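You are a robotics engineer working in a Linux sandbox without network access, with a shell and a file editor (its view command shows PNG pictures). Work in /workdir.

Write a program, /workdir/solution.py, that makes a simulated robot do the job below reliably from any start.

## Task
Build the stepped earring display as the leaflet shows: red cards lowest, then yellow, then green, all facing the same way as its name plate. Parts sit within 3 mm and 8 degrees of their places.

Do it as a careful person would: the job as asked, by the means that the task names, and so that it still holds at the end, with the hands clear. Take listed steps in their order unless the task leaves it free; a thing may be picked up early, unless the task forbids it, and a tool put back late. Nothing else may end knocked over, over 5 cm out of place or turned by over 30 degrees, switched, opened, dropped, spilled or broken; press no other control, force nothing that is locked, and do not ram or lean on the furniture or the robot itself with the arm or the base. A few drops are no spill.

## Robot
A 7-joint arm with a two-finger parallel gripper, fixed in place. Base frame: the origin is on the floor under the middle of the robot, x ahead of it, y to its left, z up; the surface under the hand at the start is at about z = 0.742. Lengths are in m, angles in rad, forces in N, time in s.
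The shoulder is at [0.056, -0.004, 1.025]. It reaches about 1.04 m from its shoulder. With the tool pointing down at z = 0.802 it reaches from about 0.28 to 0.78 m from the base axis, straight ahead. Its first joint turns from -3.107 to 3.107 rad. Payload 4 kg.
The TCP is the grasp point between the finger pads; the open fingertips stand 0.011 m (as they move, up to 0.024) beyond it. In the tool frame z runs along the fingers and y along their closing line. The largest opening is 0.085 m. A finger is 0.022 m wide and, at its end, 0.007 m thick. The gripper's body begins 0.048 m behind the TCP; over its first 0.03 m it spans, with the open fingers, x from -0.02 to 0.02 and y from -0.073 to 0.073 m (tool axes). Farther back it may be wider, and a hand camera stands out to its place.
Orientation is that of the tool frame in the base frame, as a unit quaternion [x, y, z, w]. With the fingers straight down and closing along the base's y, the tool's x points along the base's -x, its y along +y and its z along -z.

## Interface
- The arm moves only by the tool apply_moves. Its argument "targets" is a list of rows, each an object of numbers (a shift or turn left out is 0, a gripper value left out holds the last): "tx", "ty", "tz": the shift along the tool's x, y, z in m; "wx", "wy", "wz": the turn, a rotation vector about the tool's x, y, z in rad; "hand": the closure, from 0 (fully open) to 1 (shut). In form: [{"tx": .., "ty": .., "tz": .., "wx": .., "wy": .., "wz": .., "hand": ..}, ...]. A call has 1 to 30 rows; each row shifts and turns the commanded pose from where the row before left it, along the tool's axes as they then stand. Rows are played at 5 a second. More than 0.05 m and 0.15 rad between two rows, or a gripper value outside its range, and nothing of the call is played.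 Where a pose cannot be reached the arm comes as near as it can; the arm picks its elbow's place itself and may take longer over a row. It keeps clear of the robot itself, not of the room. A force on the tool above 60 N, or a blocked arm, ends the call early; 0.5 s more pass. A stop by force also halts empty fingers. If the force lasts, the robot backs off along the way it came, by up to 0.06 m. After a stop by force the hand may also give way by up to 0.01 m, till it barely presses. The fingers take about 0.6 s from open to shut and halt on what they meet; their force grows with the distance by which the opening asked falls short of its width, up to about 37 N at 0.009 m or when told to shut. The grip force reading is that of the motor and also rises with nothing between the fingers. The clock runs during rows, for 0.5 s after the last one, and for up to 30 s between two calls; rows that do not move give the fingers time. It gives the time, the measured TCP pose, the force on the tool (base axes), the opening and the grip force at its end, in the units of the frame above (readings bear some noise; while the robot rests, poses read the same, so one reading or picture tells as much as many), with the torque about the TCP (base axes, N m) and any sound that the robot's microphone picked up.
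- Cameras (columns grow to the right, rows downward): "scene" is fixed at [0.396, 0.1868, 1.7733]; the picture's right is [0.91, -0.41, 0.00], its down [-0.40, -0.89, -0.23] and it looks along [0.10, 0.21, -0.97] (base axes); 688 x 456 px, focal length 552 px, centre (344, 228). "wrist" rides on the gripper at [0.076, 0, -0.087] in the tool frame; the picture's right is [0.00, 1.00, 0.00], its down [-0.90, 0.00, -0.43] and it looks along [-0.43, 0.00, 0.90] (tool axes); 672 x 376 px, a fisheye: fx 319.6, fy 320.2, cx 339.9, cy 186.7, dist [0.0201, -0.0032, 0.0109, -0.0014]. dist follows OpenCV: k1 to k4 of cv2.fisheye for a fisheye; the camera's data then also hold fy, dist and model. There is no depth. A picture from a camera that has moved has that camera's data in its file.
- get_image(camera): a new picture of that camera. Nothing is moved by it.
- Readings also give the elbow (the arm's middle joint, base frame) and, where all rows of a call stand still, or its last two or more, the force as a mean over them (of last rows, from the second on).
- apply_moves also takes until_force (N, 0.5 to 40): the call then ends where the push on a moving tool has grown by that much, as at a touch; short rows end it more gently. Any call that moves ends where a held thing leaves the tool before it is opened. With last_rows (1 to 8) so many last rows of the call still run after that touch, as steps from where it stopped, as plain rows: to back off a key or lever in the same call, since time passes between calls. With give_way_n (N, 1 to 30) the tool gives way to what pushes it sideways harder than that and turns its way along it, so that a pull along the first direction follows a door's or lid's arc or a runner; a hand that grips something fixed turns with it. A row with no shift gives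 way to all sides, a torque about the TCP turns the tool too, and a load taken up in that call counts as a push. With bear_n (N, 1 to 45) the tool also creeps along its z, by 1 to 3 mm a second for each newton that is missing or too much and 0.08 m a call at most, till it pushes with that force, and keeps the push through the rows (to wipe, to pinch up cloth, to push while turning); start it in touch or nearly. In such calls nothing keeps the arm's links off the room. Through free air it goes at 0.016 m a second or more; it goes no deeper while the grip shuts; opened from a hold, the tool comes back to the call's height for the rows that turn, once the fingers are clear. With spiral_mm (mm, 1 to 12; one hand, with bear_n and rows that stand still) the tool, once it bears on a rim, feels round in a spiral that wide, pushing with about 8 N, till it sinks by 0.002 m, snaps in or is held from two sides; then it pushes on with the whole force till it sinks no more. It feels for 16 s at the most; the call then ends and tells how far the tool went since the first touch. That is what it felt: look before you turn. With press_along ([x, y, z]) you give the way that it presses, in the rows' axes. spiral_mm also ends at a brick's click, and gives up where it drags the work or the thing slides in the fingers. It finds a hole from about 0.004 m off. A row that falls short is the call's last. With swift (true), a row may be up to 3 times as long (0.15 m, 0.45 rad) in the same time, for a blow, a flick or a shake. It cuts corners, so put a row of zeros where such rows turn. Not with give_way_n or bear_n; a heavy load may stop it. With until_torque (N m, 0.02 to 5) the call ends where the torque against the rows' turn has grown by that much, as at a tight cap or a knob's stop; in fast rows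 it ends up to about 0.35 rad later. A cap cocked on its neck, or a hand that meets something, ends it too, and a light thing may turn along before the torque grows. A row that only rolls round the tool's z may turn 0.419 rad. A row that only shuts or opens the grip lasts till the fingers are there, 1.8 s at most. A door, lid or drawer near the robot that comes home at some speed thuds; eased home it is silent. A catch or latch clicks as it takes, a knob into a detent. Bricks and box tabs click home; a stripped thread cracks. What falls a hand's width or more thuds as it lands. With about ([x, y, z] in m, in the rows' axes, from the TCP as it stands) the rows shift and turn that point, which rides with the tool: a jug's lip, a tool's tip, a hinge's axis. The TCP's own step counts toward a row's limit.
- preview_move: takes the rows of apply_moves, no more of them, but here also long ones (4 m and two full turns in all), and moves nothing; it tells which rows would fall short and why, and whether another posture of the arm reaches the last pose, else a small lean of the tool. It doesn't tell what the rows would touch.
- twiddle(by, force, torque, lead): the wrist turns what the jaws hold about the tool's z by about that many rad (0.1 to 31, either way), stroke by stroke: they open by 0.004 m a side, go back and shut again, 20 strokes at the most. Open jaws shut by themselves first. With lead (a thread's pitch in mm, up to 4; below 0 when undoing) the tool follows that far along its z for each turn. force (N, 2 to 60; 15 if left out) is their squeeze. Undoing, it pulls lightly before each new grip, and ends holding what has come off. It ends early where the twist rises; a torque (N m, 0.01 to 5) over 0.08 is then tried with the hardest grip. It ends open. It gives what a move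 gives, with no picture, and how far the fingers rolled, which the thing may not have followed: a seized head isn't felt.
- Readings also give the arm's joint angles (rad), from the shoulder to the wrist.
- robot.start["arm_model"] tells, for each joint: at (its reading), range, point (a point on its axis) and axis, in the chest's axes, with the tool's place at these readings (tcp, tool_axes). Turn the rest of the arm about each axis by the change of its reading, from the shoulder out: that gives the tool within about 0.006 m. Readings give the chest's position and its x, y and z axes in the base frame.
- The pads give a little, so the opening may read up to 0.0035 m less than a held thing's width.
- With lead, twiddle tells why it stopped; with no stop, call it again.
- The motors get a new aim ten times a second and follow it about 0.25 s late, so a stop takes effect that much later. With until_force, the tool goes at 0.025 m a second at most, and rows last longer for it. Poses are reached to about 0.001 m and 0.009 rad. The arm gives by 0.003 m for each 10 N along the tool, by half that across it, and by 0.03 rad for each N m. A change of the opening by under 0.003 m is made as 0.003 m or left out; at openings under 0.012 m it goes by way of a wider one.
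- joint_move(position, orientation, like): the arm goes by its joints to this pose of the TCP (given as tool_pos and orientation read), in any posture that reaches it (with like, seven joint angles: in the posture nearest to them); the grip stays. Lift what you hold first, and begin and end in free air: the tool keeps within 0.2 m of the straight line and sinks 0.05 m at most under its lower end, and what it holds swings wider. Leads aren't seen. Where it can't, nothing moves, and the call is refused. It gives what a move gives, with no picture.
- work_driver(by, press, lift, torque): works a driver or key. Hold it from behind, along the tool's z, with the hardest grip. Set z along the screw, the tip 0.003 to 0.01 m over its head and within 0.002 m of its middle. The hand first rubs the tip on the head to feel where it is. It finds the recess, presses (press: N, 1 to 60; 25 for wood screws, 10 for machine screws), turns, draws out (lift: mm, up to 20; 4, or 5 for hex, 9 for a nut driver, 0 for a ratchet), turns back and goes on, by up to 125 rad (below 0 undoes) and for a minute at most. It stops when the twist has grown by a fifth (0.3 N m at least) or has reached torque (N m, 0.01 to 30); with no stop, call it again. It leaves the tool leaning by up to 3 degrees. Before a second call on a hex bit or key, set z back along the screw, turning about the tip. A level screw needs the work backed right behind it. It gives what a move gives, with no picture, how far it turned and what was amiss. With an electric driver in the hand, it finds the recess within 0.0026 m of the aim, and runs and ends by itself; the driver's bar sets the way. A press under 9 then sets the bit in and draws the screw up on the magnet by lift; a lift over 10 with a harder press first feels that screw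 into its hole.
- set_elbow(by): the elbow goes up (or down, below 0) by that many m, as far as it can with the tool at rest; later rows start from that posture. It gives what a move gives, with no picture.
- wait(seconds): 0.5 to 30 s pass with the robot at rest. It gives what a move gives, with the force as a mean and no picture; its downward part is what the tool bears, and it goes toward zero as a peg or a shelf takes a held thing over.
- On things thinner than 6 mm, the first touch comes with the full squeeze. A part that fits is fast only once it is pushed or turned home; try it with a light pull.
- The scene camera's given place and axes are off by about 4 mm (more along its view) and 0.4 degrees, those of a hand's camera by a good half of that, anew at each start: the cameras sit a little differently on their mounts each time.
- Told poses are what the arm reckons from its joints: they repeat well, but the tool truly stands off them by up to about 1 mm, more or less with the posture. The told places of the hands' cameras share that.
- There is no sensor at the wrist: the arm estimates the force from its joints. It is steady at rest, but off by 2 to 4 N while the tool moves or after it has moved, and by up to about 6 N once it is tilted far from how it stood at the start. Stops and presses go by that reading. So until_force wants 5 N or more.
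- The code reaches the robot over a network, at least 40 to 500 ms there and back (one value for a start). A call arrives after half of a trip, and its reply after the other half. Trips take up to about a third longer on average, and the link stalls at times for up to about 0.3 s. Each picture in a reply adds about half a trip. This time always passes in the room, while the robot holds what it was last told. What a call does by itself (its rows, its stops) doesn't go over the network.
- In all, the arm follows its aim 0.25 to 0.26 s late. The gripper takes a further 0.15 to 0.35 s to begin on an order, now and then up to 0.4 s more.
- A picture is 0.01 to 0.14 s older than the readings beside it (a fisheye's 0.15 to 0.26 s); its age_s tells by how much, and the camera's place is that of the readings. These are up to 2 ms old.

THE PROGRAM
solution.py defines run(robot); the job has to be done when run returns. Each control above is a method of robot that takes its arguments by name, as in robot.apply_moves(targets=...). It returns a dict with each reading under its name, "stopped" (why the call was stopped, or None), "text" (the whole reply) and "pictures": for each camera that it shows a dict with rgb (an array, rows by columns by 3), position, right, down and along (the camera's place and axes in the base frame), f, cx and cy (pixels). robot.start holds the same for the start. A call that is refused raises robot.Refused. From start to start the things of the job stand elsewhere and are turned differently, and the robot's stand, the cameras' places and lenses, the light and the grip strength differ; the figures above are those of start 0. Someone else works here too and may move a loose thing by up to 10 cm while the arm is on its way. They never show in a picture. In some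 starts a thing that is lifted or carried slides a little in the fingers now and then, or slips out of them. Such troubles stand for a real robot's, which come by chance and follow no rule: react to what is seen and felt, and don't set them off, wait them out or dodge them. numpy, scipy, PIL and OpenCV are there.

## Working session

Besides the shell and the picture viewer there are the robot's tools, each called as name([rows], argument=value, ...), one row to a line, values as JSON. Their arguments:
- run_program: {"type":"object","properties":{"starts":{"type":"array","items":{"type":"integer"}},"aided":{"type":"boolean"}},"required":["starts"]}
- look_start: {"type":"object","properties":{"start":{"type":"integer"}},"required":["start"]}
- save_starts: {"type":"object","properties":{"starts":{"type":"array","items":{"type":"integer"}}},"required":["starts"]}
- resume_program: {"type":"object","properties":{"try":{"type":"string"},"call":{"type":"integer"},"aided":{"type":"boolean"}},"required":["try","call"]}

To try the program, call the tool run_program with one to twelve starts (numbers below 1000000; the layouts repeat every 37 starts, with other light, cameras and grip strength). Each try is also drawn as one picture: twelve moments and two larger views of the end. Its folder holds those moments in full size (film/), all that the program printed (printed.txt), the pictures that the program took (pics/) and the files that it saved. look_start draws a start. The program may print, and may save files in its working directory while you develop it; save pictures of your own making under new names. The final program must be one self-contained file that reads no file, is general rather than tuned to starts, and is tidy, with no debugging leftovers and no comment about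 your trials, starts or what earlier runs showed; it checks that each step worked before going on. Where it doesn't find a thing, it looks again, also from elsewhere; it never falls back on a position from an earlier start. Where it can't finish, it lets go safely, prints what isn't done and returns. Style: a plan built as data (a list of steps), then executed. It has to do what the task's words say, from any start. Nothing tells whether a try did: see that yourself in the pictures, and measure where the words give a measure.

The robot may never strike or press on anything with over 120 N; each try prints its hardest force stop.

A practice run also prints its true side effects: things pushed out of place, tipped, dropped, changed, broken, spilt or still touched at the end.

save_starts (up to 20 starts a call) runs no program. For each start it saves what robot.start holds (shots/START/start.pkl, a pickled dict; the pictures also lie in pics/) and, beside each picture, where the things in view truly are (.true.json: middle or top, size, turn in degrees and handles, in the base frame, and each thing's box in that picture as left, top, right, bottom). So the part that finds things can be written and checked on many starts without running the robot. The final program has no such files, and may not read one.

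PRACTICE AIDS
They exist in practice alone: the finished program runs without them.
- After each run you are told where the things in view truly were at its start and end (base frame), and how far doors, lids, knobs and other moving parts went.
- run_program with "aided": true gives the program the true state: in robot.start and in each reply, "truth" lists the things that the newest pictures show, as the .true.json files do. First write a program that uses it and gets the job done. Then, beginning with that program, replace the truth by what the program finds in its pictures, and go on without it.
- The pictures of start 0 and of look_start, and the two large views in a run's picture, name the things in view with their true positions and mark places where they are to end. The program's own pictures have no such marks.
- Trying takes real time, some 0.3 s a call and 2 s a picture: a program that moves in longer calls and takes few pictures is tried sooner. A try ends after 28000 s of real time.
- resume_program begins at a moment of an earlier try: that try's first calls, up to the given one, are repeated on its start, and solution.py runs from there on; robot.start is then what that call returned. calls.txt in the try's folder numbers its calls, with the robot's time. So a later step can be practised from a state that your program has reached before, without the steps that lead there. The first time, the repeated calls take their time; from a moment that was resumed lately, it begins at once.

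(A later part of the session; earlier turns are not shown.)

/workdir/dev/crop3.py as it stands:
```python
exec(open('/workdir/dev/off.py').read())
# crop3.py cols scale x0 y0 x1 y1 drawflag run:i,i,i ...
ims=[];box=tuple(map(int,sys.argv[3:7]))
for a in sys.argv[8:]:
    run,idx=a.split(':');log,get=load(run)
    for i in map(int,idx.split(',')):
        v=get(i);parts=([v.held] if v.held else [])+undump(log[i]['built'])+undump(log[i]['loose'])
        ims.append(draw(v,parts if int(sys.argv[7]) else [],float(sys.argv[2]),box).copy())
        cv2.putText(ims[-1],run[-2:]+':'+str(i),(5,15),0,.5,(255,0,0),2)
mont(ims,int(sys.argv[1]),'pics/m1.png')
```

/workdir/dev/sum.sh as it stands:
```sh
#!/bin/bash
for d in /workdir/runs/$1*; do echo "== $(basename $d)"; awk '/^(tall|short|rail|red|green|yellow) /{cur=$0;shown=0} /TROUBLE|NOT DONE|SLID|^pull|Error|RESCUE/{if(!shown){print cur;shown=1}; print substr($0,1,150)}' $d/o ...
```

run_program(starts=[47,48,53,58,59,68,71,40,41,42,43,44])

```text
start 47: the program ran to its end; ended at 1247 s after 575 calls; force stops 0; side effects: none; picture: runs/017_start47/film.png
truly, at the start (base frame, m): display base middle [0.697, 0.311, 0.751], turned -61.0 degrees; short post middle [0.828, 0.113, 0.758], turned 130.0 degrees; short post middle [0.905, 0.015, 0.758], turned -65.0 degrees; tall post middle [0.737, 0.067, 0.773], turned 174.0 degrees; tall post middle [0.686, -0.016, 0.773], turned -7.0 degrees; card rail middle [0.465, 0.191, 0.744], turned 120.0 degrees; card rail middle [0.539, 0.164, 0.744], turned -58.0 degrees; card rail middle [0.561, 0.248, 0.744], turned -60.0 degrees; red earring card middle [0.467, 0.504, 0.771], turned -59.0 degrees; red earring card middle [0.403, 0.377, 0.771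], turned -59.0 degrees; red earring card middle [0.558, 0.469, 0.771], turned -59.0 degrees; yellow earring card middle [0.364, 0.442, 0.771], turned -59.0 degrees; yellow earring card middle [0.506, 0.438, 0.771], turned -59.0 degrees; yellow earring card middle [0.57, 0.565, 0.771], turned -59.0 degrees; green earring card middle [0.416, 0.473, 0.771], turned -59.0 degrees; green earring card middle [0.518, 0.534, 0.771], turned -59.0 degrees
truly, at the end (base frame, m): display base middle [0.659, 0.282, 0.751], turned -63.0 degrees; short post middle [0.611, 0.376, 0.774], turned 113.0 degrees; tall post middle [0.661, 0.401, 0.789], turned -175.0 degrees; tall post middle [0.756, 0.214, 0.789], turned -25.0 degrees; card rail middle [0.708, 0.308, 0.82], turned -63.0 degrees; card rail middle [0.659, 0.282, 0.79], turned 117.0 degrees; card rail middle [0.609, 0.257, 0.76], turned -63.0 degrees; red earring card middle [0.582, 0.313, 0.787], turned -63.0 degrees; red earring card middle [0.637, 0.201, 0.787], turned -63.0 degrees; red earring card middle [0.609, 0.257, 0.787], turned -64.0 degrees; yellow earring card middle [0.659, 0.281, 0.817], turned -63.0 degrees; yellow earring card middle [0.631, 0.338, 0.817], turned -63.0 degrees; yellow earring card middle [0.687, 0.226, 0.817], turned -63.0 degrees; green earring card middle [0.68, 0.364, 0.847], turned -63.0 degrees; green earring card middle [0.737, 0.252, 0.847], turned -63.0 degrees; green earring card middle [0.709, 0.308, 0.847], turned -63.0 degrees
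cpu 113 pics 178

start 48: the program ran to its end; ended at 996 s after 455 calls; force stops 0; side effects: none; picture: runs/017_start48/film.png
truly, at the start (base frame, m): display base middle [0.581, 0.45, 0.762], turned 136.0 degrees; short post middle [0.607, 0.21, 0.769], turned 118.0 degrees; short post middle [0.69, 0.319, 0.769], turned 97.0 degrees; tall post middle [0.657, 0.134, 0.784], turned -132.0 degrees; tall post middle [0.502, 0.233, 0.784], turned -108.0 degrees; card rail middle [0.35, 0.359, 0.755], turned -53.0 degrees; card rail middle [0.405, 0.378, 0.755], turned -49.0 degrees; card rail middle [0.433, 0.429, 0.755], turned -47.0 degrees; red earring card middle [0.299, 0.647, 0.782], turned -49.0 degrees; red earring card middle [0.258, 0.511, 0.782], turned -49.0 degrees; red earring card middle [0.394, 0.628, 0.782], turned -49.0 degrees; yellow earring card middle [0.208, 0.569, 0.782], turned -49.0 degrees; yellow earring card middle [0.349, 0.589, 0.782], turned -49.0 degrees; yellow earring card middle [0.391, 0.725, 0.782], turned -49.0 degrees; green earring card middle [0.254, 0.608, 0.782], turned -49.0 degrees; green earring card middle [0.345, 0.686, 0.782], turned -49.0 degrees
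truly, at the end (base frame, m): display base middle [0.553, 0.423, 0.762], turned 136.0 degrees; short post middle [0.478, 0.497, 0.785], turned 179.0 degrees; short post middle [0.629, 0.351, 0.785], turned 9.0 degrees; tall post middle [0.439, 0.457, 0.8], turned 4.0 degrees; card rail middle [0.516, 0.384, 0.831], turned -44.0 degrees; card rail middle [0.554, 0.423, 0.801], turned 136.0 degrees; card rail middle [0.591, 0.463, 0.771], turned 136.0 degrees; red earring card middle [0.591, 0.463, 0.798], turned 136.0 degrees; red earring card middle [0.636, 0.421, 0.798], turned 136.0 degrees; red earring card middle [0.548, 0.506, 0.798], turned 136.0 degrees; yellow earring card middle [0.599, 0.38, 0.828], turned 136.0 degrees; yellow earring card middle [0.554, 0.422, 0.828], turned 136.0 degrees; yellow earring card middle [0.51, 0.467, 0.828], turned 136.0 degrees; green earring card middle [0.516, 0.384, 0.858], turned 136.0 degrees; green earring card middle [0.471, 0.426, 0.858], turned 136.0 degrees; green earring card middle [0.56, 0.34, 0.858], turned 136.0 degrees
cpu 83 pics 146

start 53: the program ran to its end; ended at 1226 s after 573 calls; force stops 0; side effects: none; picture: runs/017_start53/film.png
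truly, at the start (base frame, m): display base middle [0.661, 0.351, 0.76], turned -54.0 degrees; short post middle [0.727, -0.057, 0.767], turned 151.0 degrees; short post middle [0.681, 0.083, 0.767], turned -120.0 degrees; tall post middle [0.746, 0.17, 0.782], turned 1.0 degrees; tall post middle [0.876, 0.285, 0.782], turned 137.0 degrees; card rail middle [0.467, 0.198, 0.753], turned -52.0 degrees; card rail middle [0.506, 0.23, 0.753], turned -51.0 degrees; card rail middle [0.564, 0.289, 0.753], turned -54.0 degrees; red earring card middle [0.433, 0.525, 0.78], turned -53.0 degrees; red earring card middle [0.383, 0.392, 0.78], turned -53.0 degrees; red earring card middle [0.527, 0.5, 0.78], turned -53.0 degrees; yellow earring card middle [0.337, 0.453, 0.78], turned -53.0 degrees; yellow earring card middle [0.479, 0.464, 0.78], turned -53.0 degrees; yellow earring card middle [0.529, 0.597, 0.78], turned -53.0 degrees; green earring card middle [0.385, 0.489, 0.78], turned -53.0 degrees; green earring card middle [0.481, 0.561, 0.78], turned -53.0 degrees
truly, at the end (base frame, m): display base middle [0.632, 0.325, 0.76], turned -53.0 degrees; short post middle [0.695, 0.241, 0.783], turned -67.0 degrees; short post middle [0.57, 0.409, 0.783], turned 160.0 degrees; tall post middle [0.614, 0.442, 0.798], turned 157.0 degrees; tall post middle [0.739, 0.274, 0.798], turned 98.0 degrees; card rail middle [0.677, 0.358, 0.829], turned 127.0 degrees; card rail middle [0.632, 0.325, 0.799], turned 127.0 degrees; card rail middle [0.587, 0.292, 0.769], turned -53.0 degrees; red earring card middle [0.55, 0.341, 0.796], turned -54.0 degrees; red earring card middle [0.587, 0.292, 0.796], turned -53.0 degrees; red earring card middle [0.624, 0.243, 0.796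], turned -54.0 degrees; yellow earring card middle [0.632, 0.324, 0.826], turned -53.0 degrees; yellow earring card middle [0.595, 0.374, 0.826], turned -53.0 degrees; yellow earring card middle [0.669, 0.274, 0.826], turned -53.0 degrees; green earring card middle [0.639, 0.408, 0.856], turned -53.0 degrees; green earring card middle [0.714, 0.309, 0.856], turned -53.0 degrees
cpu 116 pics 175

start 58: the program ran to its end; ended at 857 s after 417 calls; force stops 0; side effects: none; picture: runs/017_start58/film.png
truly, at the start (base frame, m): display base middle [0.415, 0.413, 0.756], turned -49.0 degrees; short post middle [0.612, 0.189, 0.763], turned -102.0 degrees; short post middle [0.44, 0.052, 0.763], turned 123.0 degrees; tall post middle [0.458, 0.098, 0.778], turned -66.0 degrees; tall post middle [0.539, 0.284, 0.778], turned -111.0 degrees; card rail middle [0.254, 0.277, 0.749], turned -47.0 degrees; card rail middle [0.294, 0.312, 0.749], turned -51.0 degrees; card rail middle [0.323, 0.353, 0.749], turned -49.0 degrees; red earring card middle [0.172, 0.584, 0.776], turned -49.0 degrees; red earring card middle [0.132, 0.447, 0.776], turned -49.0 degrees; red earring card middle [0.268, 0.566, 0.776], turned -49.0 degrees; yellow earring card middle [0.082, 0.504, 0.776], turned -49.0 degrees; yellow earring card middle [0.222, 0.527, 0.776], turned -49.0 degrees; yellow earring card middle [0.262, 0.663, 0.776], turned -49.0 degrees; green earring card middle [0.127, 0.544, 0.776], turned -49.0 degrees; green earring card middle [0.217, 0.623, 0.776], turned -49.0 degrees
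truly, at the end (base frame, m): display base middle [0.415, 0.413, 0.756], turned -49.0 degrees; short post middle [0.346, 0.492, 0.779], turned -14.0 degrees; short post middle [0.485, 0.334, 0.779], turned 133.0 degrees; tall post middle [0.526, 0.37, 0.794], turned -145.0 degrees; tall post middle [0.387, 0.528, 0.794], turned -159.0 degrees; card rail middle [0.457, 0.45, 0.825], turned 131.0 degrees; card rail middle [0.416, 0.413, 0.795], turned 131.0 degrees; card rail middle [0.374, 0.376, 0.765], turned 132.0 degrees; red earring card middle [0.374, 0.376, 0.792], turned -48.0 degrees; red earring card middle [0.333, 0.423, 0.792], turned -48.0 degrees; red earring card middle [0.415, 0.33, 0.792], turned -49.0 degrees; yellow earring card middle [0.457, 0.366, 0.822], turned -49.0 degrees; yellow earring card middle [0.416, 0.413, 0.822], turned -49.0 degrees; yellow earring card middle [0.375, 0.46, 0.822], turned -49.0 degrees; green earring card middle [0.497, 0.403, 0.852], turned -49.0 degrees; green earring card middle [0.415, 0.497, 0.852], turned -49.0 degrees
cpu 76 pics 138

start 59: the program ran to its end; ended at 1218 s after 517 calls; force stops 0; side effects: none; picture: runs/017_start59/film.png
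truly, at the start (base frame, m): display base middle [0.473, 0.539, 0.747], turned 138.0 degrees; short post middle [0.662, 0.415, 0.754], turned 108.0 degrees; short post middle [0.667, 0.479, 0.754], turned -119.0 degrees; tall post middle [0.586, 0.383, 0.769], turned -154.0 degrees; tall post middle [0.565, 0.299, 0.769], turned -40.0 degrees; card rail middle [0.243, 0.404, 0.74], turned -40.0 degrees; card rail middle [0.296, 0.438, 0.74], turned -42.0 degrees; card rail middle [0.349, 0.468, 0.74], turned -44.0 degrees; red earring card middle [0.175, 0.672, 0.767], turned -42.0 degrees; red earring card middle [0.151, 0.532, 0.767], turned -42.0 degrees; red earring card middle [0.271, 0.666, 0.767], turned -42.0 degrees; yellow earring card middle [0.094, 0.582, 0.767], turned -42.0 degrees; yellow earring card middle [0.231, 0.621, 0.767], turned -42.0 degrees; yellow earring card middle [0.255, 0.761, 0.767], turned -42.0 degrees; green earring card middle [0.134, 0.627, 0.767], turned -42.0 degrees; green earring card middle [0.215, 0.716, 0.767], turned -42.0 degrees
truly, at the end (base frame, m): display base middle [0.45, 0.51, 0.747], turned 138.0 degrees; short post middle [0.529, 0.44, 0.77], turned 127.0 degrees; short post middle [0.372, 0.58, 0.77], turned -102.0 degrees; tall post middle [0.336, 0.539, 0.785], turned -16.0 degrees; card rail middle [0.414, 0.469, 0.816], turned -42.0 degrees; card rail middle [0.451, 0.51, 0.786], turned -42.0 degrees; card rail middle [0.487, 0.55, 0.756], turned 138.0 degrees; red earring card middle [0.175, 0.672, 0.767], turned -42.0 degrees; red earring card middle [0.533, 0.508, 0.783], turned 138.0 degrees; red earring card middle [0.487, 0.55, 0.783], turned 138.0 degrees; yellow earring card middle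 [0.498, 0.468, 0.813], turned 140.0 degrees; yellow earring card middle [0.452, 0.51, 0.813], turned 138.0 degrees; yellow earring card middle [0.406, 0.551, 0.813], turned 138.0 degrees; green earring card middle [0.46, 0.428, 0.843], turned 138.0 degrees; green earring card middle [0.368, 0.51, 0.843], turned 138.0 degrees; green earring card middle [0.414, 0.469, 0.843], turned 138.0 degrees
cpu 109 pics 165

start 68: the program ran to its end; ended at 1019 s after 480 calls; force stops 0; side effects: none; picture: runs/017_start68/film.png
truly, at the start (base frame, m): display base middle [0.394, 0.589, 0.746], turned 138.0 degrees; short post middle [0.537, 0.427, 0.753], turned -160.0 degrees; short post middle [0.5, 0.393, 0.753], turned 152.0 degrees; tall post middle [0.638, 0.366, 0.768], turned 1.0 degrees; tall post middle [0.445, 0.298, 0.768], turned 122.0 degrees; card rail middle [0.234, 0.379, 0.739], turned -34.0 degrees; card rail middle [0.253, 0.456, 0.739], turned -44.0 degrees; card rail middle [0.347, 0.467, 0.739], turned 141.0 degrees; red earring card middle [0.08, 0.695, 0.766], turned -37.0 degrees; red earring card middle [0.069, 0.553, 0.766], turned -37.0 degrees; red earring card middle [0.177, 0.698, 0.766], turned -37.0 degrees; yellow earring card middle [0.009, 0.599, 0.766], turned -37.0 degrees; yellow earring card middle [0.141, 0.65, 0.766], turned -37.0 degrees; yellow earring card middle [0.152, 0.791, 0.766], turned -37.0 degrees; green earring card middle [0.044, 0.647, 0.766], turned -37.0 degrees; green earring card middle [0.116, 0.743, 0.766], turned -37.0 degrees
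truly, at the end (base frame, m): display base middle [0.373, 0.556, 0.746], turned 137.0 degrees; short post middle [0.45, 0.485, 0.769], turned 22.0 degrees; short post middle [0.295, 0.628, 0.769], turned -12.0 degrees; tall post middle [0.258, 0.587, 0.784], turned 18.0 degrees; tall post middle [0.412, 0.444, 0.784], turned -100.0 degrees; card rail middle [0.336, 0.516, 0.815], turned -43.0 degrees; card rail middle [0.372, 0.556, 0.785], turned -43.0 degrees; card rail middle [0.41, 0.596, 0.755], turned 137.0 degrees; red earring card middle [0.41, 0.595, 0.782], turned 137.0 degrees; red earring card middle [0.455, 0.553, 0.782], turned 137.0 degrees; red earring card middle [0.365, 0.638, 0.782], turned 137.0 degrees; yellow earring card middle [0.417, 0.514, 0.812], turned 137.0 degrees; yellow earring card middle [0.371, 0.556, 0.812], turned 137.0 degrees; yellow earring card middle [0.327, 0.598, 0.812], turned 137.0 degrees; green earring card middle [0.336, 0.515, 0.842], turned 137.0 degrees; green earring card middle [0.291, 0.557, 0.842], turned 138.0 degrees
cpu 80 pics 150

start 71: the program ran to its end; ended at 910 s after 473 calls; force stops 0; side effects: none; picture: runs/017_start71/film.png
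truly, at the start (base frame, m): display base middle [0.694, 0.268, 0.748], turned -58.0 degrees; short post middle [0.605, 0.008, 0.755], turned 178.0 degrees; short post middle [0.81, 0.021, 0.755], turned 82.0 degrees; tall post middle [0.634, 0.046, 0.77], turned 116.0 degrees; tall post middle [0.898, 0.166, 0.77], turned -138.0 degrees; card rail middle [0.465, 0.169, 0.741], turned -62.0 degrees; card rail middle [0.531, 0.2, 0.741], turned -57.0 degrees; card rail middle [0.563, 0.257, 0.741], turned -61.0 degrees; red earring card middle [0.464, 0.495, 0.768], turned -59.0 degrees; red earring card middle [0.401, 0.367, 0.768], turned -59.0 degrees; red earring card middle [0.555, 0.461, 0.768], turned -59.0 degrees; yellow earring card middle [0.362, 0.432, 0.768], turned -59.0 degrees; yellow earring card middle [0.504, 0.43, 0.768], turned -59.0 degrees; yellow earring card middle [0.567, 0.557, 0.768], turned -59.0 degrees; green earring card middle [0.413, 0.463, 0.768], turned -59.0 degrees; green earring card middle [0.516, 0.526, 0.768], turned -59.0 degrees
truly, at the end (base frame, m): display base middle [0.663, 0.246, 0.748], turned -58.0 degrees; short post middle [0.607, 0.334, 0.771], turned -133.0 degrees; short post middle [0.719, 0.157, 0.771], turned 144.0 degrees; tall post middle [0.654, 0.364, 0.786], turned 103.0 degrees; tall post middle [0.766, 0.187, 0.786], turned 179.0 degrees; card rail middle [0.709, 0.275, 0.817], turned 122.0 degrees; card rail middle [0.663, 0.246, 0.787], turned 122.0 degrees; card rail middle [0.616, 0.216, 0.757], turned -58.0 degrees; red earring card middle [0.616, 0.215, 0.784], turned -58.0 degrees; red earring card middle [0.583, 0.268, 0.784], turned -58.0 degrees; red earring card middle [0.649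, 0.163, 0.784], turned -58.0 degrees; yellow earring card middle [0.663, 0.245, 0.814], turned -57.0 degrees; yellow earring card middle [0.63, 0.299, 0.814], turned -57.0 degrees; yellow earring card middle [0.696, 0.194, 0.814], turned -58.0 degrees; green earring card middle [0.676, 0.327, 0.844], turned -58.0 degrees; green earring card middle [0.742, 0.223, 0.844], turned -58.0 degrees
cpu 92 pics 156

start 40: the program ran to its end; ended at 771 s after 411 calls; force stops 0; side effects: none; picture: runs/017_start40/film.png
truly, at the start (base frame, m): display base middle [0.544, 0.471, 0.76], turned -51.0 degrees; short post middle [0.722, 0.174, 0.767], turned -14.0 degrees; short post middle [0.631, 0.315, 0.767], turned -47.0 degrees; tall post middle [0.622, 0.224, 0.782], turned 119.0 degrees; tall post middle [0.739, 0.299, 0.782], turned -46.0 degrees; card rail middle [0.344, 0.29, 0.753], turned -55.0 degrees; card rail middle [0.401, 0.328, 0.753], turned -50.0 degrees; card rail middle [0.489, 0.324, 0.753], turned -50.0 degrees; red earring card middle [0.308, 0.589, 0.78], turned -52.0 degrees; red earring card middle [0.262, 0.455, 0.78], turned -52.0 degrees; red earring card middle [0.402, 0.567, 0.78], turned -52.0 degrees; yellow earring card middle [0.214, 0.515, 0.78], turned -52.0 degrees; yellow earring card middle [0.356, 0.53, 0.78], turned -52.0 degrees; yellow earring card middle [0.402, 0.664, 0.78], turned -52.0 degrees; green earring card middle [0.261, 0.552, 0.78], turned -52.0 degrees; green earring card middle [0.355, 0.627, 0.78], turned -52.0 degrees
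truly, at the end (base frame, m): display base middle [0.515, 0.445, 0.76], turned -51.0 degrees; short post middle [0.582, 0.364, 0.783], turned -110.0 degrees; short post middle [0.449, 0.526, 0.783], turned 38.0 degrees; tall post middle [0.492, 0.562, 0.798], turned 173.0 degrees; tall post middle [0.624, 0.399, 0.798], turned -66.0 degrees; card rail middle [0.558, 0.481, 0.829], turned -51.0 degrees; card rail middle [0.516, 0.446, 0.799], turned 129.0 degrees; card rail middle [0.472, 0.411, 0.769], turned -51.0 degrees; red earring card middle [0.433, 0.458, 0.796], turned -51.0 degrees; red earring card middle [0.511, 0.363, 0.796], turned -51.0 degrees; red earring card middle [0.471, 0.411, 0.796], turned -51.0 degrees; yellow earring card middle [0.515, 0.446, 0.826], turned -51.0 degrees; yellow earring card middle [0.476, 0.494, 0.826], turned -50.0 degrees; yellow earring card middle [0.555, 0.398, 0.826], turned -51.0 degrees; green earring card middle [0.558, 0.48, 0.856], turned -51.0 degrees; green earring card middle [0.598, 0.432, 0.856], turned -51.0 degrees
cpu 67 pics 137

start 41: the program ran to its end; ended at 867 s after 429 calls; force stops 0; side effects: none; picture: runs/017_start41/film.png
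truly, at the start (base frame, m): display base middle [0.394, 0.479, 0.749], turned -40.0 degrees; short post middle [0.527, 0.163, 0.756], turned -93.0 degrees; short post middle [0.56, 0.322, 0.756], turned -71.0 degrees; tall post middle [0.48, 0.263, 0.771], turned -15.0 degrees; tall post middle [0.457, 0.569, 0.771], turned -51.0 degrees; card rail middle [0.234, 0.293, 0.742], turned -34.0 degrees; card rail middle [0.26, 0.354, 0.742], turned -43.0 degrees; card rail middle [0.297, 0.393, 0.742], turned -39.0 degrees; red earring card middle [0.13, 0.587, 0.769], turned -40.0 degrees; red earring card middle [0.112, 0.446, 0.769], turned -40.0 degrees; red earring card middle [0.226, 0.585, 0.769], turned -40.0 degrees; yellow earring card middle [0.053, 0.495, 0.769], turned -40.0 degrees; yellow earring card middle [0.188, 0.539, 0.769], turned -40.0 degrees; yellow earring card middle [0.206, 0.68, 0.769], turned -40.0 degrees; green earring card middle [0.091, 0.541, 0.769], turned -40.0 degrees; green earring card middle [0.168, 0.634, 0.769], turned -40.0 degrees
truly, at the end (base frame, m): display base middle [0.394, 0.48, 0.749], turned -39.0 degrees; short post middle [0.313, 0.546, 0.772], turned -162.0 degrees; short post middle [0.475, 0.413, 0.772], turned -35.0 degrees; tall post middle [0.374, 0.51, 0.761], turned 80.0 degrees; tall post middle [0.348, 0.589, 0.787], turned -136.0 degrees; card rail middle [0.234, 0.293, 0.742], turned -34.0 degrees; card rail middle [0.393, 0.48, 0.788], turned -39.0 degrees; card rail middle [0.359, 0.437, 0.758], turned 140.0 degrees; red earring card middle [0.406, 0.397, 0.785], turned -40.0 degrees; red earring card middle [0.311, 0.477, 0.785], turned -40.0 degrees; red earring card middle [0.359,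 0.437, 0.785], turned -40.0 degrees; yellow earring card middle [0.344, 0.52, 0.815], turned -40.0 degrees; yellow earring card middle [0.39, 0.482, 0.821], turned -39.0 degrees; yellow earring card middle [0.441, 0.441, 0.815], turned -40.0 degrees; green earring card middle [0.091, 0.541, 0.769], turned -40.0 degrees; green earring card middle [0.168, 0.634, 0.769], turned -40.0 degrees
cpu 112 pics 146

start 42: the program ran to its end; ended at 886 s after 445 calls; force stops 0; side effects: none; picture: runs/017_start42/film.png
truly, at the start (base frame, m): display base middle [0.559, 0.377, 0.76], turned -54.0 degrees; short post middle [0.737, 0.097, 0.767], turned 2.0 degrees; short post middle [0.653, 0.131, 0.767], turned 65.0 degrees; tall post middle [0.703, 0.232, 0.782], turned -109.0 degrees; tall post middle [0.615, 0.214, 0.782], turned -66.0 degrees; card rail middle [0.372, 0.212, 0.753], turned -59.0 degrees; card rail middle [0.417, 0.254, 0.753], turned -55.0 degrees; card rail middle [0.479, 0.254, 0.753], turned -55.0 degrees; red earring card middle [0.323, 0.547, 0.78], turned -54.0 degrees; red earring card middle [0.271, 0.415, 0.78], turned -54.0 degrees; red earring card middle [0.416, 0.521, 0.78], turned -54.0 degrees; yellow earring card middle [0.226, 0.476, 0.78], turned -54.0 degrees; yellow earring card middle [0.368, 0.485, 0.78], turned -54.0 degrees; yellow earring card middle [0.42, 0.618, 0.78], turned -54.0 degrees; green earring card middle [0.274, 0.512, 0.78], turned -54.0 degrees; green earring card middle [0.371, 0.582, 0.78], turned -54.0 degrees
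truly, at the end (base frame, m): display base middle [0.558, 0.377, 0.76], turned -54.0 degrees; short post middle [0.62, 0.292, 0.783], turned -95.0 degrees; short post middle [0.496, 0.461, 0.783], turned -19.0 degrees; tall post middle [0.665, 0.324, 0.798], turned -103.0 degrees; tall post middle [0.54, 0.494, 0.798], turned -60.0 degrees; card rail middle [0.602, 0.409, 0.829], turned -54.0 degrees; card rail middle [0.558, 0.377, 0.799], turned -54.0 degrees; card rail middle [0.514, 0.344, 0.769], turned -54.0 degrees; red earring card middle [0.478, 0.393, 0.796], turned -54.0 degrees; red earring card middle [0.514, 0.343, 0.796], turned -54.0 degrees; red earring card middle [0.551, 0.294, 0.796], turned -54.0 degrees; yellow earring card middle [0.558, 0.377, 0.826], turned -53.0 degrees; yellow earring card middle [0.521, 0.427, 0.826], turned -54.0 degrees; yellow earring card middle [0.593, 0.327, 0.826], turned -54.0 degrees; green earring card middle [0.565, 0.459, 0.856], turned -54.0 degrees; green earring card middle [0.639, 0.359, 0.856], turned -54.0 degrees
cpu 77 pics 144

start 43: the program ran to its end; ended at 763 s after 384 calls; force stops 0; side effects: none; picture: runs/017_start43/film.png
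truly, at the start (base frame, m): display base middle [0.63, 0.21, 0.763], turned -66.0 degrees; short post middle [0.521, -0.039, 0.77], turned -166.0 degrees; short post middle [0.611, 0.028, 0.77], turned 39.0 degrees; tall post middle [0.736, -0.041, 0.785], turned 86.0 degrees; tall post middle [0.738, 0.031, 0.785], turned 89.0 degrees; card rail middle [0.395, 0.087, 0.756], turned 114.0 degrees; card rail middle [0.439, 0.181, 0.756], turned -75.0 degrees; card rail middle [0.49, 0.227, 0.756], turned -76.0 degrees; red earring card middle [0.461, 0.469, 0.783], turned -75.0 degrees; red earring card middle [0.365, 0.365, 0.783], turned -75.0 degrees; red earring card middle [0.539, 0.411, 0.783], turned -75.0 degrees; yellow earring card middle [0.345, 0.438, 0.783], turned -75.0 degrees; yellow earring card middle [0.481, 0.396, 0.783], turned -75.0 degrees; yellow earring card middle [0.577, 0.5, 0.783], turned -75.0 degrees; green earring card middle [0.403, 0.454, 0.783], turned -75.0 degrees; green earring card middle [0.519, 0.484, 0.783], turned -75.0 degrees
truly, at the end (base frame, m): display base middle [0.63, 0.21, 0.763], turned -66.0 degrees; short post middle [0.672, 0.114, 0.786], turned 84.0 degrees; short post middle [0.588, 0.305, 0.786], turned 48.0 degrees; tall post middle [0.723, 0.136, 0.801], turned 80.0 degrees; tall post middle [0.638, 0.328, 0.801], turned 23.0 degrees; card rail middle [0.68, 0.232, 0.832], turned 114.0 degrees; card rail middle [0.63, 0.21, 0.802], turned 114.0 degrees; card rail middle [0.581, 0.187, 0.772], turned 114.0 degrees; red earring card middle [0.556, 0.243, 0.799], turned -66.0 degrees; red earring card middle [0.606, 0.13, 0.799], turned -66.0 degrees; red earring card middle [0.581, 0.187, 0.799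], turned -66.0 degrees; yellow earring card middle [0.63, 0.21, 0.829], turned -66.0 degrees; yellow earring card middle [0.605, 0.266, 0.829], turned -66.0 degrees; yellow earring card middle [0.655, 0.153, 0.829], turned -66.0 degrees; green earring card middle [0.655, 0.288, 0.859], turned -66.0 degrees; green earring card middle [0.705, 0.175, 0.859], turned -66.0 degrees
cpu 65 pics 131

start 44: the program ran to its end; ended at 1033 s after 475 calls; force stops 0; side effects: none; picture: runs/017_start44/film.png
truly, at the start (base frame, m): display base middle [0.519, 0.367, 0.75], turned -56.0 degrees; short post middle [0.659, 0.256, 0.757], turned 125.0 degrees; short post middle [0.737, 0.13, 0.757], turned 142.0 degrees; tall post middle [0.617, 0.009, 0.772], turned -16.0 degrees; tall post middle [0.502, 0.029, 0.772], turned 0.0 degrees; card rail middle [0.318, 0.252, 0.743], turned -47.0 degrees; card rail middle [0.396, 0.261, 0.743], turned -56.0 degrees; card rail middle [0.479, 0.221, 0.743], turned -55.0 degrees; red earring card middle [0.321, 0.532, 0.77], turned -56.0 degrees; red earring card middle [0.263, 0.402, 0.77], turned -56.0 degrees; red earring card middle [0.413, 0.501, 0.77], turned -56.0 degrees; yellow earring card middle [0.221, 0.465, 0.77], turned -56.0 degrees; yellow earring card middle [0.363, 0.468, 0.77], turned -56.0 degrees; yellow earring card middle [0.421, 0.598, 0.77], turned -56.0 degrees; green earring card middle [0.271, 0.498, 0.77], turned -56.0 degrees; green earring card middle [0.371, 0.565, 0.77], turned -56.0 degrees
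truly, at the end (base frame, m): display base middle [0.519, 0.366, 0.75], turned -56.0 degrees; short post middle [0.577, 0.279, 0.773], turned 132.0 degrees; tall post middle [0.622, 0.309, 0.788], turned -72.0 degrees; tall post middle [0.507, 0.484, 0.788], turned -57.0 degrees; card rail middle [0.565, 0.396, 0.819], turned 124.0 degrees; card rail middle [0.52, 0.366, 0.789], turned 124.0 degrees; card rail middle [0.473, 0.336, 0.759], turned -56.0 degrees; red earring card middle [0.506, 0.284, 0.791], turned -56.0 degrees; red earring card middle [0.439, 0.387, 0.786], turned -56.0 degrees; red earring card middle [0.472, 0.336, 0.786], turned -56.0 degrees; yellow earring card middle [0.485, 0.416, 0.816], turned -56.0 degrees; yellow earring card middle [0.52, 0.366, 0.816], turned -57.0 degrees; yellow earring card middle [0.421, 0.598, 0.77], turned -56.0 degrees; green earring card middle [0.531, 0.448, 0.846], turned -56.0 degrees; green earring card middle [0.6, 0.344, 0.846], turned -56.0 degrees; green earring card middle [0.565, 0.396, 0.846], turned -56.0 degrees
cpu 97 pics 155
```

```bash
cd /workdir; dev/sum.sh 017
```

```text
== 017_start40
rail [ 0.   -0.06  0.02] 210.1
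pull 44.4 92.6 [-31.5 -29.3  -0. ]
pulled [-28.  -26.4   3.3] [5.5, 6.0, -1.6] None
red card [ 0.06 -0.06  0.02] 676.2
RESCUE leaning 1
RESCUE leaning 0
spirals 4 placed 16
== 017_start41
tall post [-0.1   0.06  0.02] 41.9
TROUBLE the part has slipped out of the fingers
tall post [0.1  0.06 0.02] 172.7
NOT DONE fit the right tall post FAILED
rail [0.   0.   0.05] 284.5
TROUBLE the rail is not where it was
rail [0.   0.06 0.08] 378.3
NOT DONE fit the back rail what it sits on is missing
green card [-0.06  0.06  0.08] 378.3
NOT DONE fit the left green card what it sits on is missing
green card [0.   0.06 0.08] 378.3
NOT DONE fit the middle green card what it sits on is missing
green card [0.06 0.06 0.08] 378.3
NOT DONE fit the right green card what it sits on is missing
yellow card [0.   0.   0.05] 410.4
  SLID by touch 9.1
  SLID by touch 1.4
  SLID by touch 0.2
TROUBLE the yellow card does not go into its seat
  SLID by touch 3.4
yellow card [0.06 0.   0.05] 572.2
  SLID by touch 7.4
red card [ 0.06 -0.06  0.02] 681.5
RESCUE leaning 1
RESCUE leaning 1
RESCUE leaning 1
RESCUE leaning 1
RESCUE leaning 0
spirals 3 placed 14
== 017_start42
red card [ 0.06 -0.06  0.02] 680.2
RESCUE leaning 5
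RESCUE leaning 1
RESCUE leaning 0
spirals 4 placed 16
== 017_start43
red card [ 0.06 -0.06  0.02] 673.3
RESCUE leaning 1
RESCUE leaning 0
spirals 0 placed 16
== 017_start44
green card [-0.06  0.06  0.08] 372.9
TROUBLE the part has slipped out of the fingers
yellow card [0.06 0.   0.05] 651.5
NOT DONE fit the right yellow card FAILED
red card [ 0.06 -0.06  0.02] 728.0
RESCUE leaning 3
RESCUE leaning 1
RESCUE leaning 1
RESCUE leaning 1
RESCUE leaning 1
NOT DONE set the cards upright some cards keep leaning
spirals 2 placed 16
== 017_start47
rail [ 0.   -0.06  0.02] 298.2
pull 66.0 86.8 [-35.1 -24.8  -0. ]
pulled [-33.3 -23.2   1.4] [6.2, 3.6, 0.6] None
red card [ 0.06 -0.06  0.02] 814.2
RESCUE leaning 5
RESCUE leaning 3
RESCUE leaning 2
RESCUE leaning 3
RESCUE leaning 1
NOT DONE set the cards upright some cards keep leaning
spirals 4 placed 17
== 017_start48
rail [ 0.   -0.06  0.02] 261.0
pull 57.0 62.1 [-30.9 -29.9  -0. ]
pulled [-28.9 -27.4   2.8] [6.8, 4.4, 2.7] None
red card [ 0.06 -0.06  0.02] 828.6
RESCUE leaning 3
RESCUE leaning 1
RESCUE leaning 0
spirals 2 placed 16
== 017_start53
short post [-0.1   0.    0.02] 156.1
  slide 2.1 0.14 0.47  held 28 [-0.1 -0.1 -2.2  0.2 -0.1  0. ] 0.48 21.7 SLID
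rail [ 0.   -0.06  0.02] 250.3
pull 64.4 82.3 [-32.2 -28.5   0. ]
pulled [-29.7 -25.3   0.4] [5.0, 5.2, 1.1] None
yellow card [0.06 0.   0.05] 622.1
TROUBLE the part has slipped out of the fingers
red card [ 0.06 -0.06  0.02] 825.7
RESCUE leaning 8
RESCUE leaning 3
RESCUE leaning 2
RESCUE leaning 0
spirals 2 placed 17
== 017_start58
red card [ 0.06 -0.06  0.02] 700.8
RESCUE leaning 2
RESCUE leaning 1
RESCUE leaning 0
spirals 3 placed 16
== 017_start59
rail [ 0.   -0.06  0.02] 269.1
TROUBLE the rail is not where it was
pull 44.3 85.5 [-26.6 -33.8  -0. ]
pulled [-24.1 -29.8   2.8] [5.3, 5.4, -0.2] None
red card [ 0.06 -0.06  0.02] 940.1
NOT DONE fit the right red card FAILED
RESCUE leaning 4
RESCUE leaning 2
RESCUE leaning 2
RESCUE leaning 1
RESCUE leaning 0
spirals 3 placed 16
== 017_start68
rail [ 0.   -0.06  0.02] 258.0
pull 48.9 82.4 [-23.9 -35.8  -0. ]
pulled [-22.1 -34.4   0.9] [4.0, 5.1, 1.3] None
red card [ 0.06 -0.06  0.02] 795.9
RESCUE leaning 4
RESCUE leaning 2
RESCUE leaning 0
spirals 3 placed 16
== 017_start71
rail [ 0.   -0.06  0.02] 214.5
pull 56.7 64.2 [-34.8 -25.3   0. ]
pulled [-30.7 -22.3   1.9] [5.8, 2.4, 0.0] None
rail [0.   0.06 0.08] 315.4
TROUBLE the rail is not where it was
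red card [ 0.06 -0.06  0.02] 722.3
RESCUE leaning 4
RESCUE leaning 1
RESCUE leaning 0
spirals 3 placed 17
```

```bash
cd /workdir && F='s/stopped in row 3: //; s/; the commanded.*one//'; sed -n '/372.9/,/651.5/p' runs/017_start44/out.txt | grep -v "display\|part \|shut\|take" | sed "$F" | cut -c1-70 | head -12; sed -n '/728.0/,/RESCUE/p' runs/017_start44/out.txt | grep -v "display\|shut" | sed "$F"| cut -c1-90; echo; sed -n '/622.1/,/^red/p' runs/017_start53/out.txt | grep -v "display\|shut" | sed "$F"| cut -c1-90; echo; sed -n '/410.4/,/^red/p' runs/017_start41/out.txt | grep -v "display\|shut" | sed "$F"| cut -c1-90 | uniq; grep -H "^mount" runs/017*/out.txt | awk '{print $1,$NF}' | cut -c10-17,31- | tr '\n' ' '; grep -h "left the" runs/017*/moves.txt | cut -c1-60
```

```text
green card [-0.06  0.06  0.08] 372.9
 PLACED 69 [ -0.7  -3.5  -0.2 128.    0.3   0.4] 0.08
  down [ 0.3  0.6  0.3 -3.   0.5 -1.6] [-0.6, -0.5, 1.4] [0.12, -0.05,
  down [ 0.3  0.6  0.3 -3.   0.5 -1.6] [-0.6, -0.5, 1.4] [0.12, -0.05,
  cage 2.3
 PLACED 76 [ 0.1  0.4  0.3 -1.5  0.2  2.8] 0.88
green card [0.   0.06 0.08] 481.6
  down [-0.5  1.2  2.1  5.  -2.   4.8] [-0.3, -0.3, 1.8] [0.01, 0.1, -
  down [-0.5  1.2  2.1  5.  -2.   4.8] [-0.3, -0.3, 1.8] [0.01, 0.1, -
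  cage 2.3
 PLACED 83 [ 0.9 -0.1  0.3  4.5  0.1  7.6] 0.86
green card [0.06 0.06 0.08] 520.1
red card [ 0.06 -0.06  0.02] 728.0
 take cost 0.0 pitch 0 lean 0.0 0.1
  part 119 [-0.1 -1.  -0.  -0.  -0.   4.7] 0.81
  part 120 [ 0.1  0.1  0.  -0.   0.  -1.5] 0.82
  down [ 0.2  0.6 10.9 -4.6  2.2  4.6] [1.3, 0.1, 1.2] [0.13, -0.01, -0.19]
  SPIRAL it sank and bears again, or is held from two sides [-0.0034, -0.0003, -0.0073]
  down [ -0.6  -1.2   3.5   8.3 -13.5  -6.1] [-0.9, 0.5, 2.6] [0.08, -0.24, -0.21]
  cage 2.3
 PLACED 125 [ 0.7 -0.5  0.   7.4  0.1 -4. ] 0.78
CHECK tall post [ 0.5 -0.1  0.  -0.   0.  -0. ] 0.46
CHECK tall post [-0.3 -0.3  0.   0.  -0.   0. ] 0.65
CHECK short post [ 0.7 -0.2  0.   0.   0.   0. ] 0.14
CHECK short post [ 0.6  0.2 -0.   0.   0.  -0. ] 0.26
CHECK rail [-0.1 -0.4  0.3  0.   0.  -0.4] 0.73
CHECK rail [ 0.7  0.3  0.3  0.   0.  -0.3] 0.83
CHECK rail [ 0.1 -0.1  0.3  0.   0.   2.4] 0.72
CHECK green card [ 0.2  0.2  0.2  1.9 -0.3 -0.5] 0.71
CHECK green card [ 0.7  0.1  0.4 12.2 -0.1  6.7] 0.74
CHECK green card [   1.     2.8    0.  -102.9    1.     4.8] 0.77
CHECK yellow card [ 1.3 -2.5 -0.  99.5 -0.1  1.2] 0.83
CHECK yellow card [ 0.7  0.5  0.3  4.7 -0.1 -5.2] 0.87
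CHECK red card [ 0.1 -0.3  0.1 -4.5  0.   6.7] 0.72
CHECK red card [ -0.8  -3.3   0.1 103.    0.4  -4.1] 0.63
CHECK red card [  0.3   0.2   0.  -12.3   0.1  20.9] 0.36
RESCUE leaning 3

yellow card [0.06 0.   0.05] 622.1
 take cost 4.6 pitch -21 lean 3.6 0.0
  part 99 [ -0.5  -1.4   0.   -0.    0.  -35.6] 0.66
  part 100 [-0.  -0.1 -0.  -0.   0.   1.3] 0.61
TROUBLE the part has slipped out of the fingers
 PLACED 108 [ 1.2 -1.4 -0.4 59.6  0.  -1.2] 0.16
 take cost 3.6 pitch 21 lean 2.1 0.0
  part 109 [ 1.7  1.1 -0.   0.  -0.  -6.7] 0.36
  part 110 [-0.8 -1.4 -0.   0.  -0.  17.7] 0.34
  down [-0.1  0.1  9.1 -3.1  3.3  1.2] [0.9, 0.0, 2.9] [-0.33, 0.13, 0.23]
  SPIRAL it sank and bears again, or is held from two sides [-0.0002, -0.0021, -0.0109]
  down [ 2.  -0.7 -2.   4.3  2.6  1.7] [0.3, 0.1, 2.5] [-0.38, 0.07, 0.18]
  cage 2.4
 PLACED 115 [   0.6    2.9    0.1 -110.1    0.4   -3.5] 0.83
red card [-0.06 -0.06  0.02] 735.2

yellow card [0.   0.   0.05] 410.4
 take cost 0.0 pitch -0 lean 0.0 0.0
  part 74 [ 0.1 -0.  -0.1 -0.  -0.  -1.4] 0.83
  part 75 [-0.1  0.  -0.1 -0.  -0.   1.9] 0.80
  down [-0.   0.7 19.7  3.  -0.9 -0.9] [0.8, -0.3, 0.2] [0.22, 0.18, -0.04]
  SLID by touch 9.1
  down [-0.2  0.9 11.3  6.   2.3 -1.5] [1.3, 0.0, 0.1] [0.15, 0.26, -0.07]
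  SPIRAL None [0.0012, -0.0012, -0.0035]
  down [ 1.5  0.6  7.8  8.7 -5.2  0.4] [1.8, -0.8, 6.8] [0.06, 0.07, -0.02]
  SLID by touch 1.4
  down [ 0.  -0.1  6.6  1.  -1.6  5.2] [0.3, -0.6, -0.7] [0.07, 0.12, 0.01]
  SLID by touch 0.2
TROUBLE the yellow card does not go into its seat
 PLACED 88 [ -1.3  -3.7  -0.9 129.6   0.    6.4] 0.16
  down [-0.1  1.3  9.3 -1.3  3.8 -1.3] [2.2, 1.3, -0.8] [-0.21, 0.29, 0.12]
  SPIRAL None [0.0019, -0.0024, -0.0037]
  down [  3.9   0.8   5.4   3.4  -9.3 -17.7] [6.2, -3.6, 6.5] [-0.17, -0.06, -0.07]
  SLID by touch 3.4
  down [-1.   0.4  3.4  1.1  9.   7.3] [2.4, 0.7, -1.0] [-0.22, 0.38, 0.02]
  cage 2.3
 PLACED 93 [-0.3 -0.3 -0.1  2.9  0.1 -2.8] 0.74
yellow card [0.06 0.   0.05] 572.2
 take cost 0.0 pitch -0 lean 0.0 0.0
  part 94 [ 0.   0.9 -0.1 -0.  -0.  -5.9] 0.85
  part 95 [-0.4  0.1  0.2  0.  -0.   3.7] 0.81
  down [ 0.7  1.3 17.9 -3.8 -7.6 -6.6] [0.4, -0.4, -0.1] [-0.03, 0.08, -0.08]
  SLID by touch 7.4
  down [ 0.5 -0.4 11.5  4.3 -0.5 -6.1] [1.8, 0.5, 0.6] [-0.06, 0.2, 0.07]
  SPIRAL it sank and bears again, or is held from two sides [-0.0014, 0.0028, -0.0109]
  down [-1.7  1.5  0.8  7.  -8.  -6.1] [1.3, 1.3, -1.5] [-0.34, 0.18, -0.17]
  cage 2.3
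 PLACED 101 [-2.1 -0.4 -0.1  5.4  0.  -5.7] 0.85
red card [-0.06 -0.06  0.02] 618.1
start40/ 16 start41/ 16 start42/ 16 start43/ 16 start44/ 16 start47/ 16 start48/ 16 start53/ 16 start58/ 16 start59/ 16 start68/ 16 start71/ 16 34 apply_moves 17 t 92.9 [389.  524.5 868.2] q [ 0.95  0.9  
175 apply_moves 6 t 388.7 [314.  435.9 828.6] q [ 1.45  0.77
301 apply_moves 6 t 637.0 [526.7 589.4 840.6] q [ 0.76  1.26
```

```bash
cd /workdir && grep -h cage runs/017*/out.txt | sort | uniq -c; python dev/crop3.py 3 0.8 0 0 672 376 0 017*t44:65,66,125 017*t53:100,110,105 017*t41:76,78,80,97,18,19
```

```text
     57   cage 2.3
    118   cage 2.4
      1   cage 4.8
```

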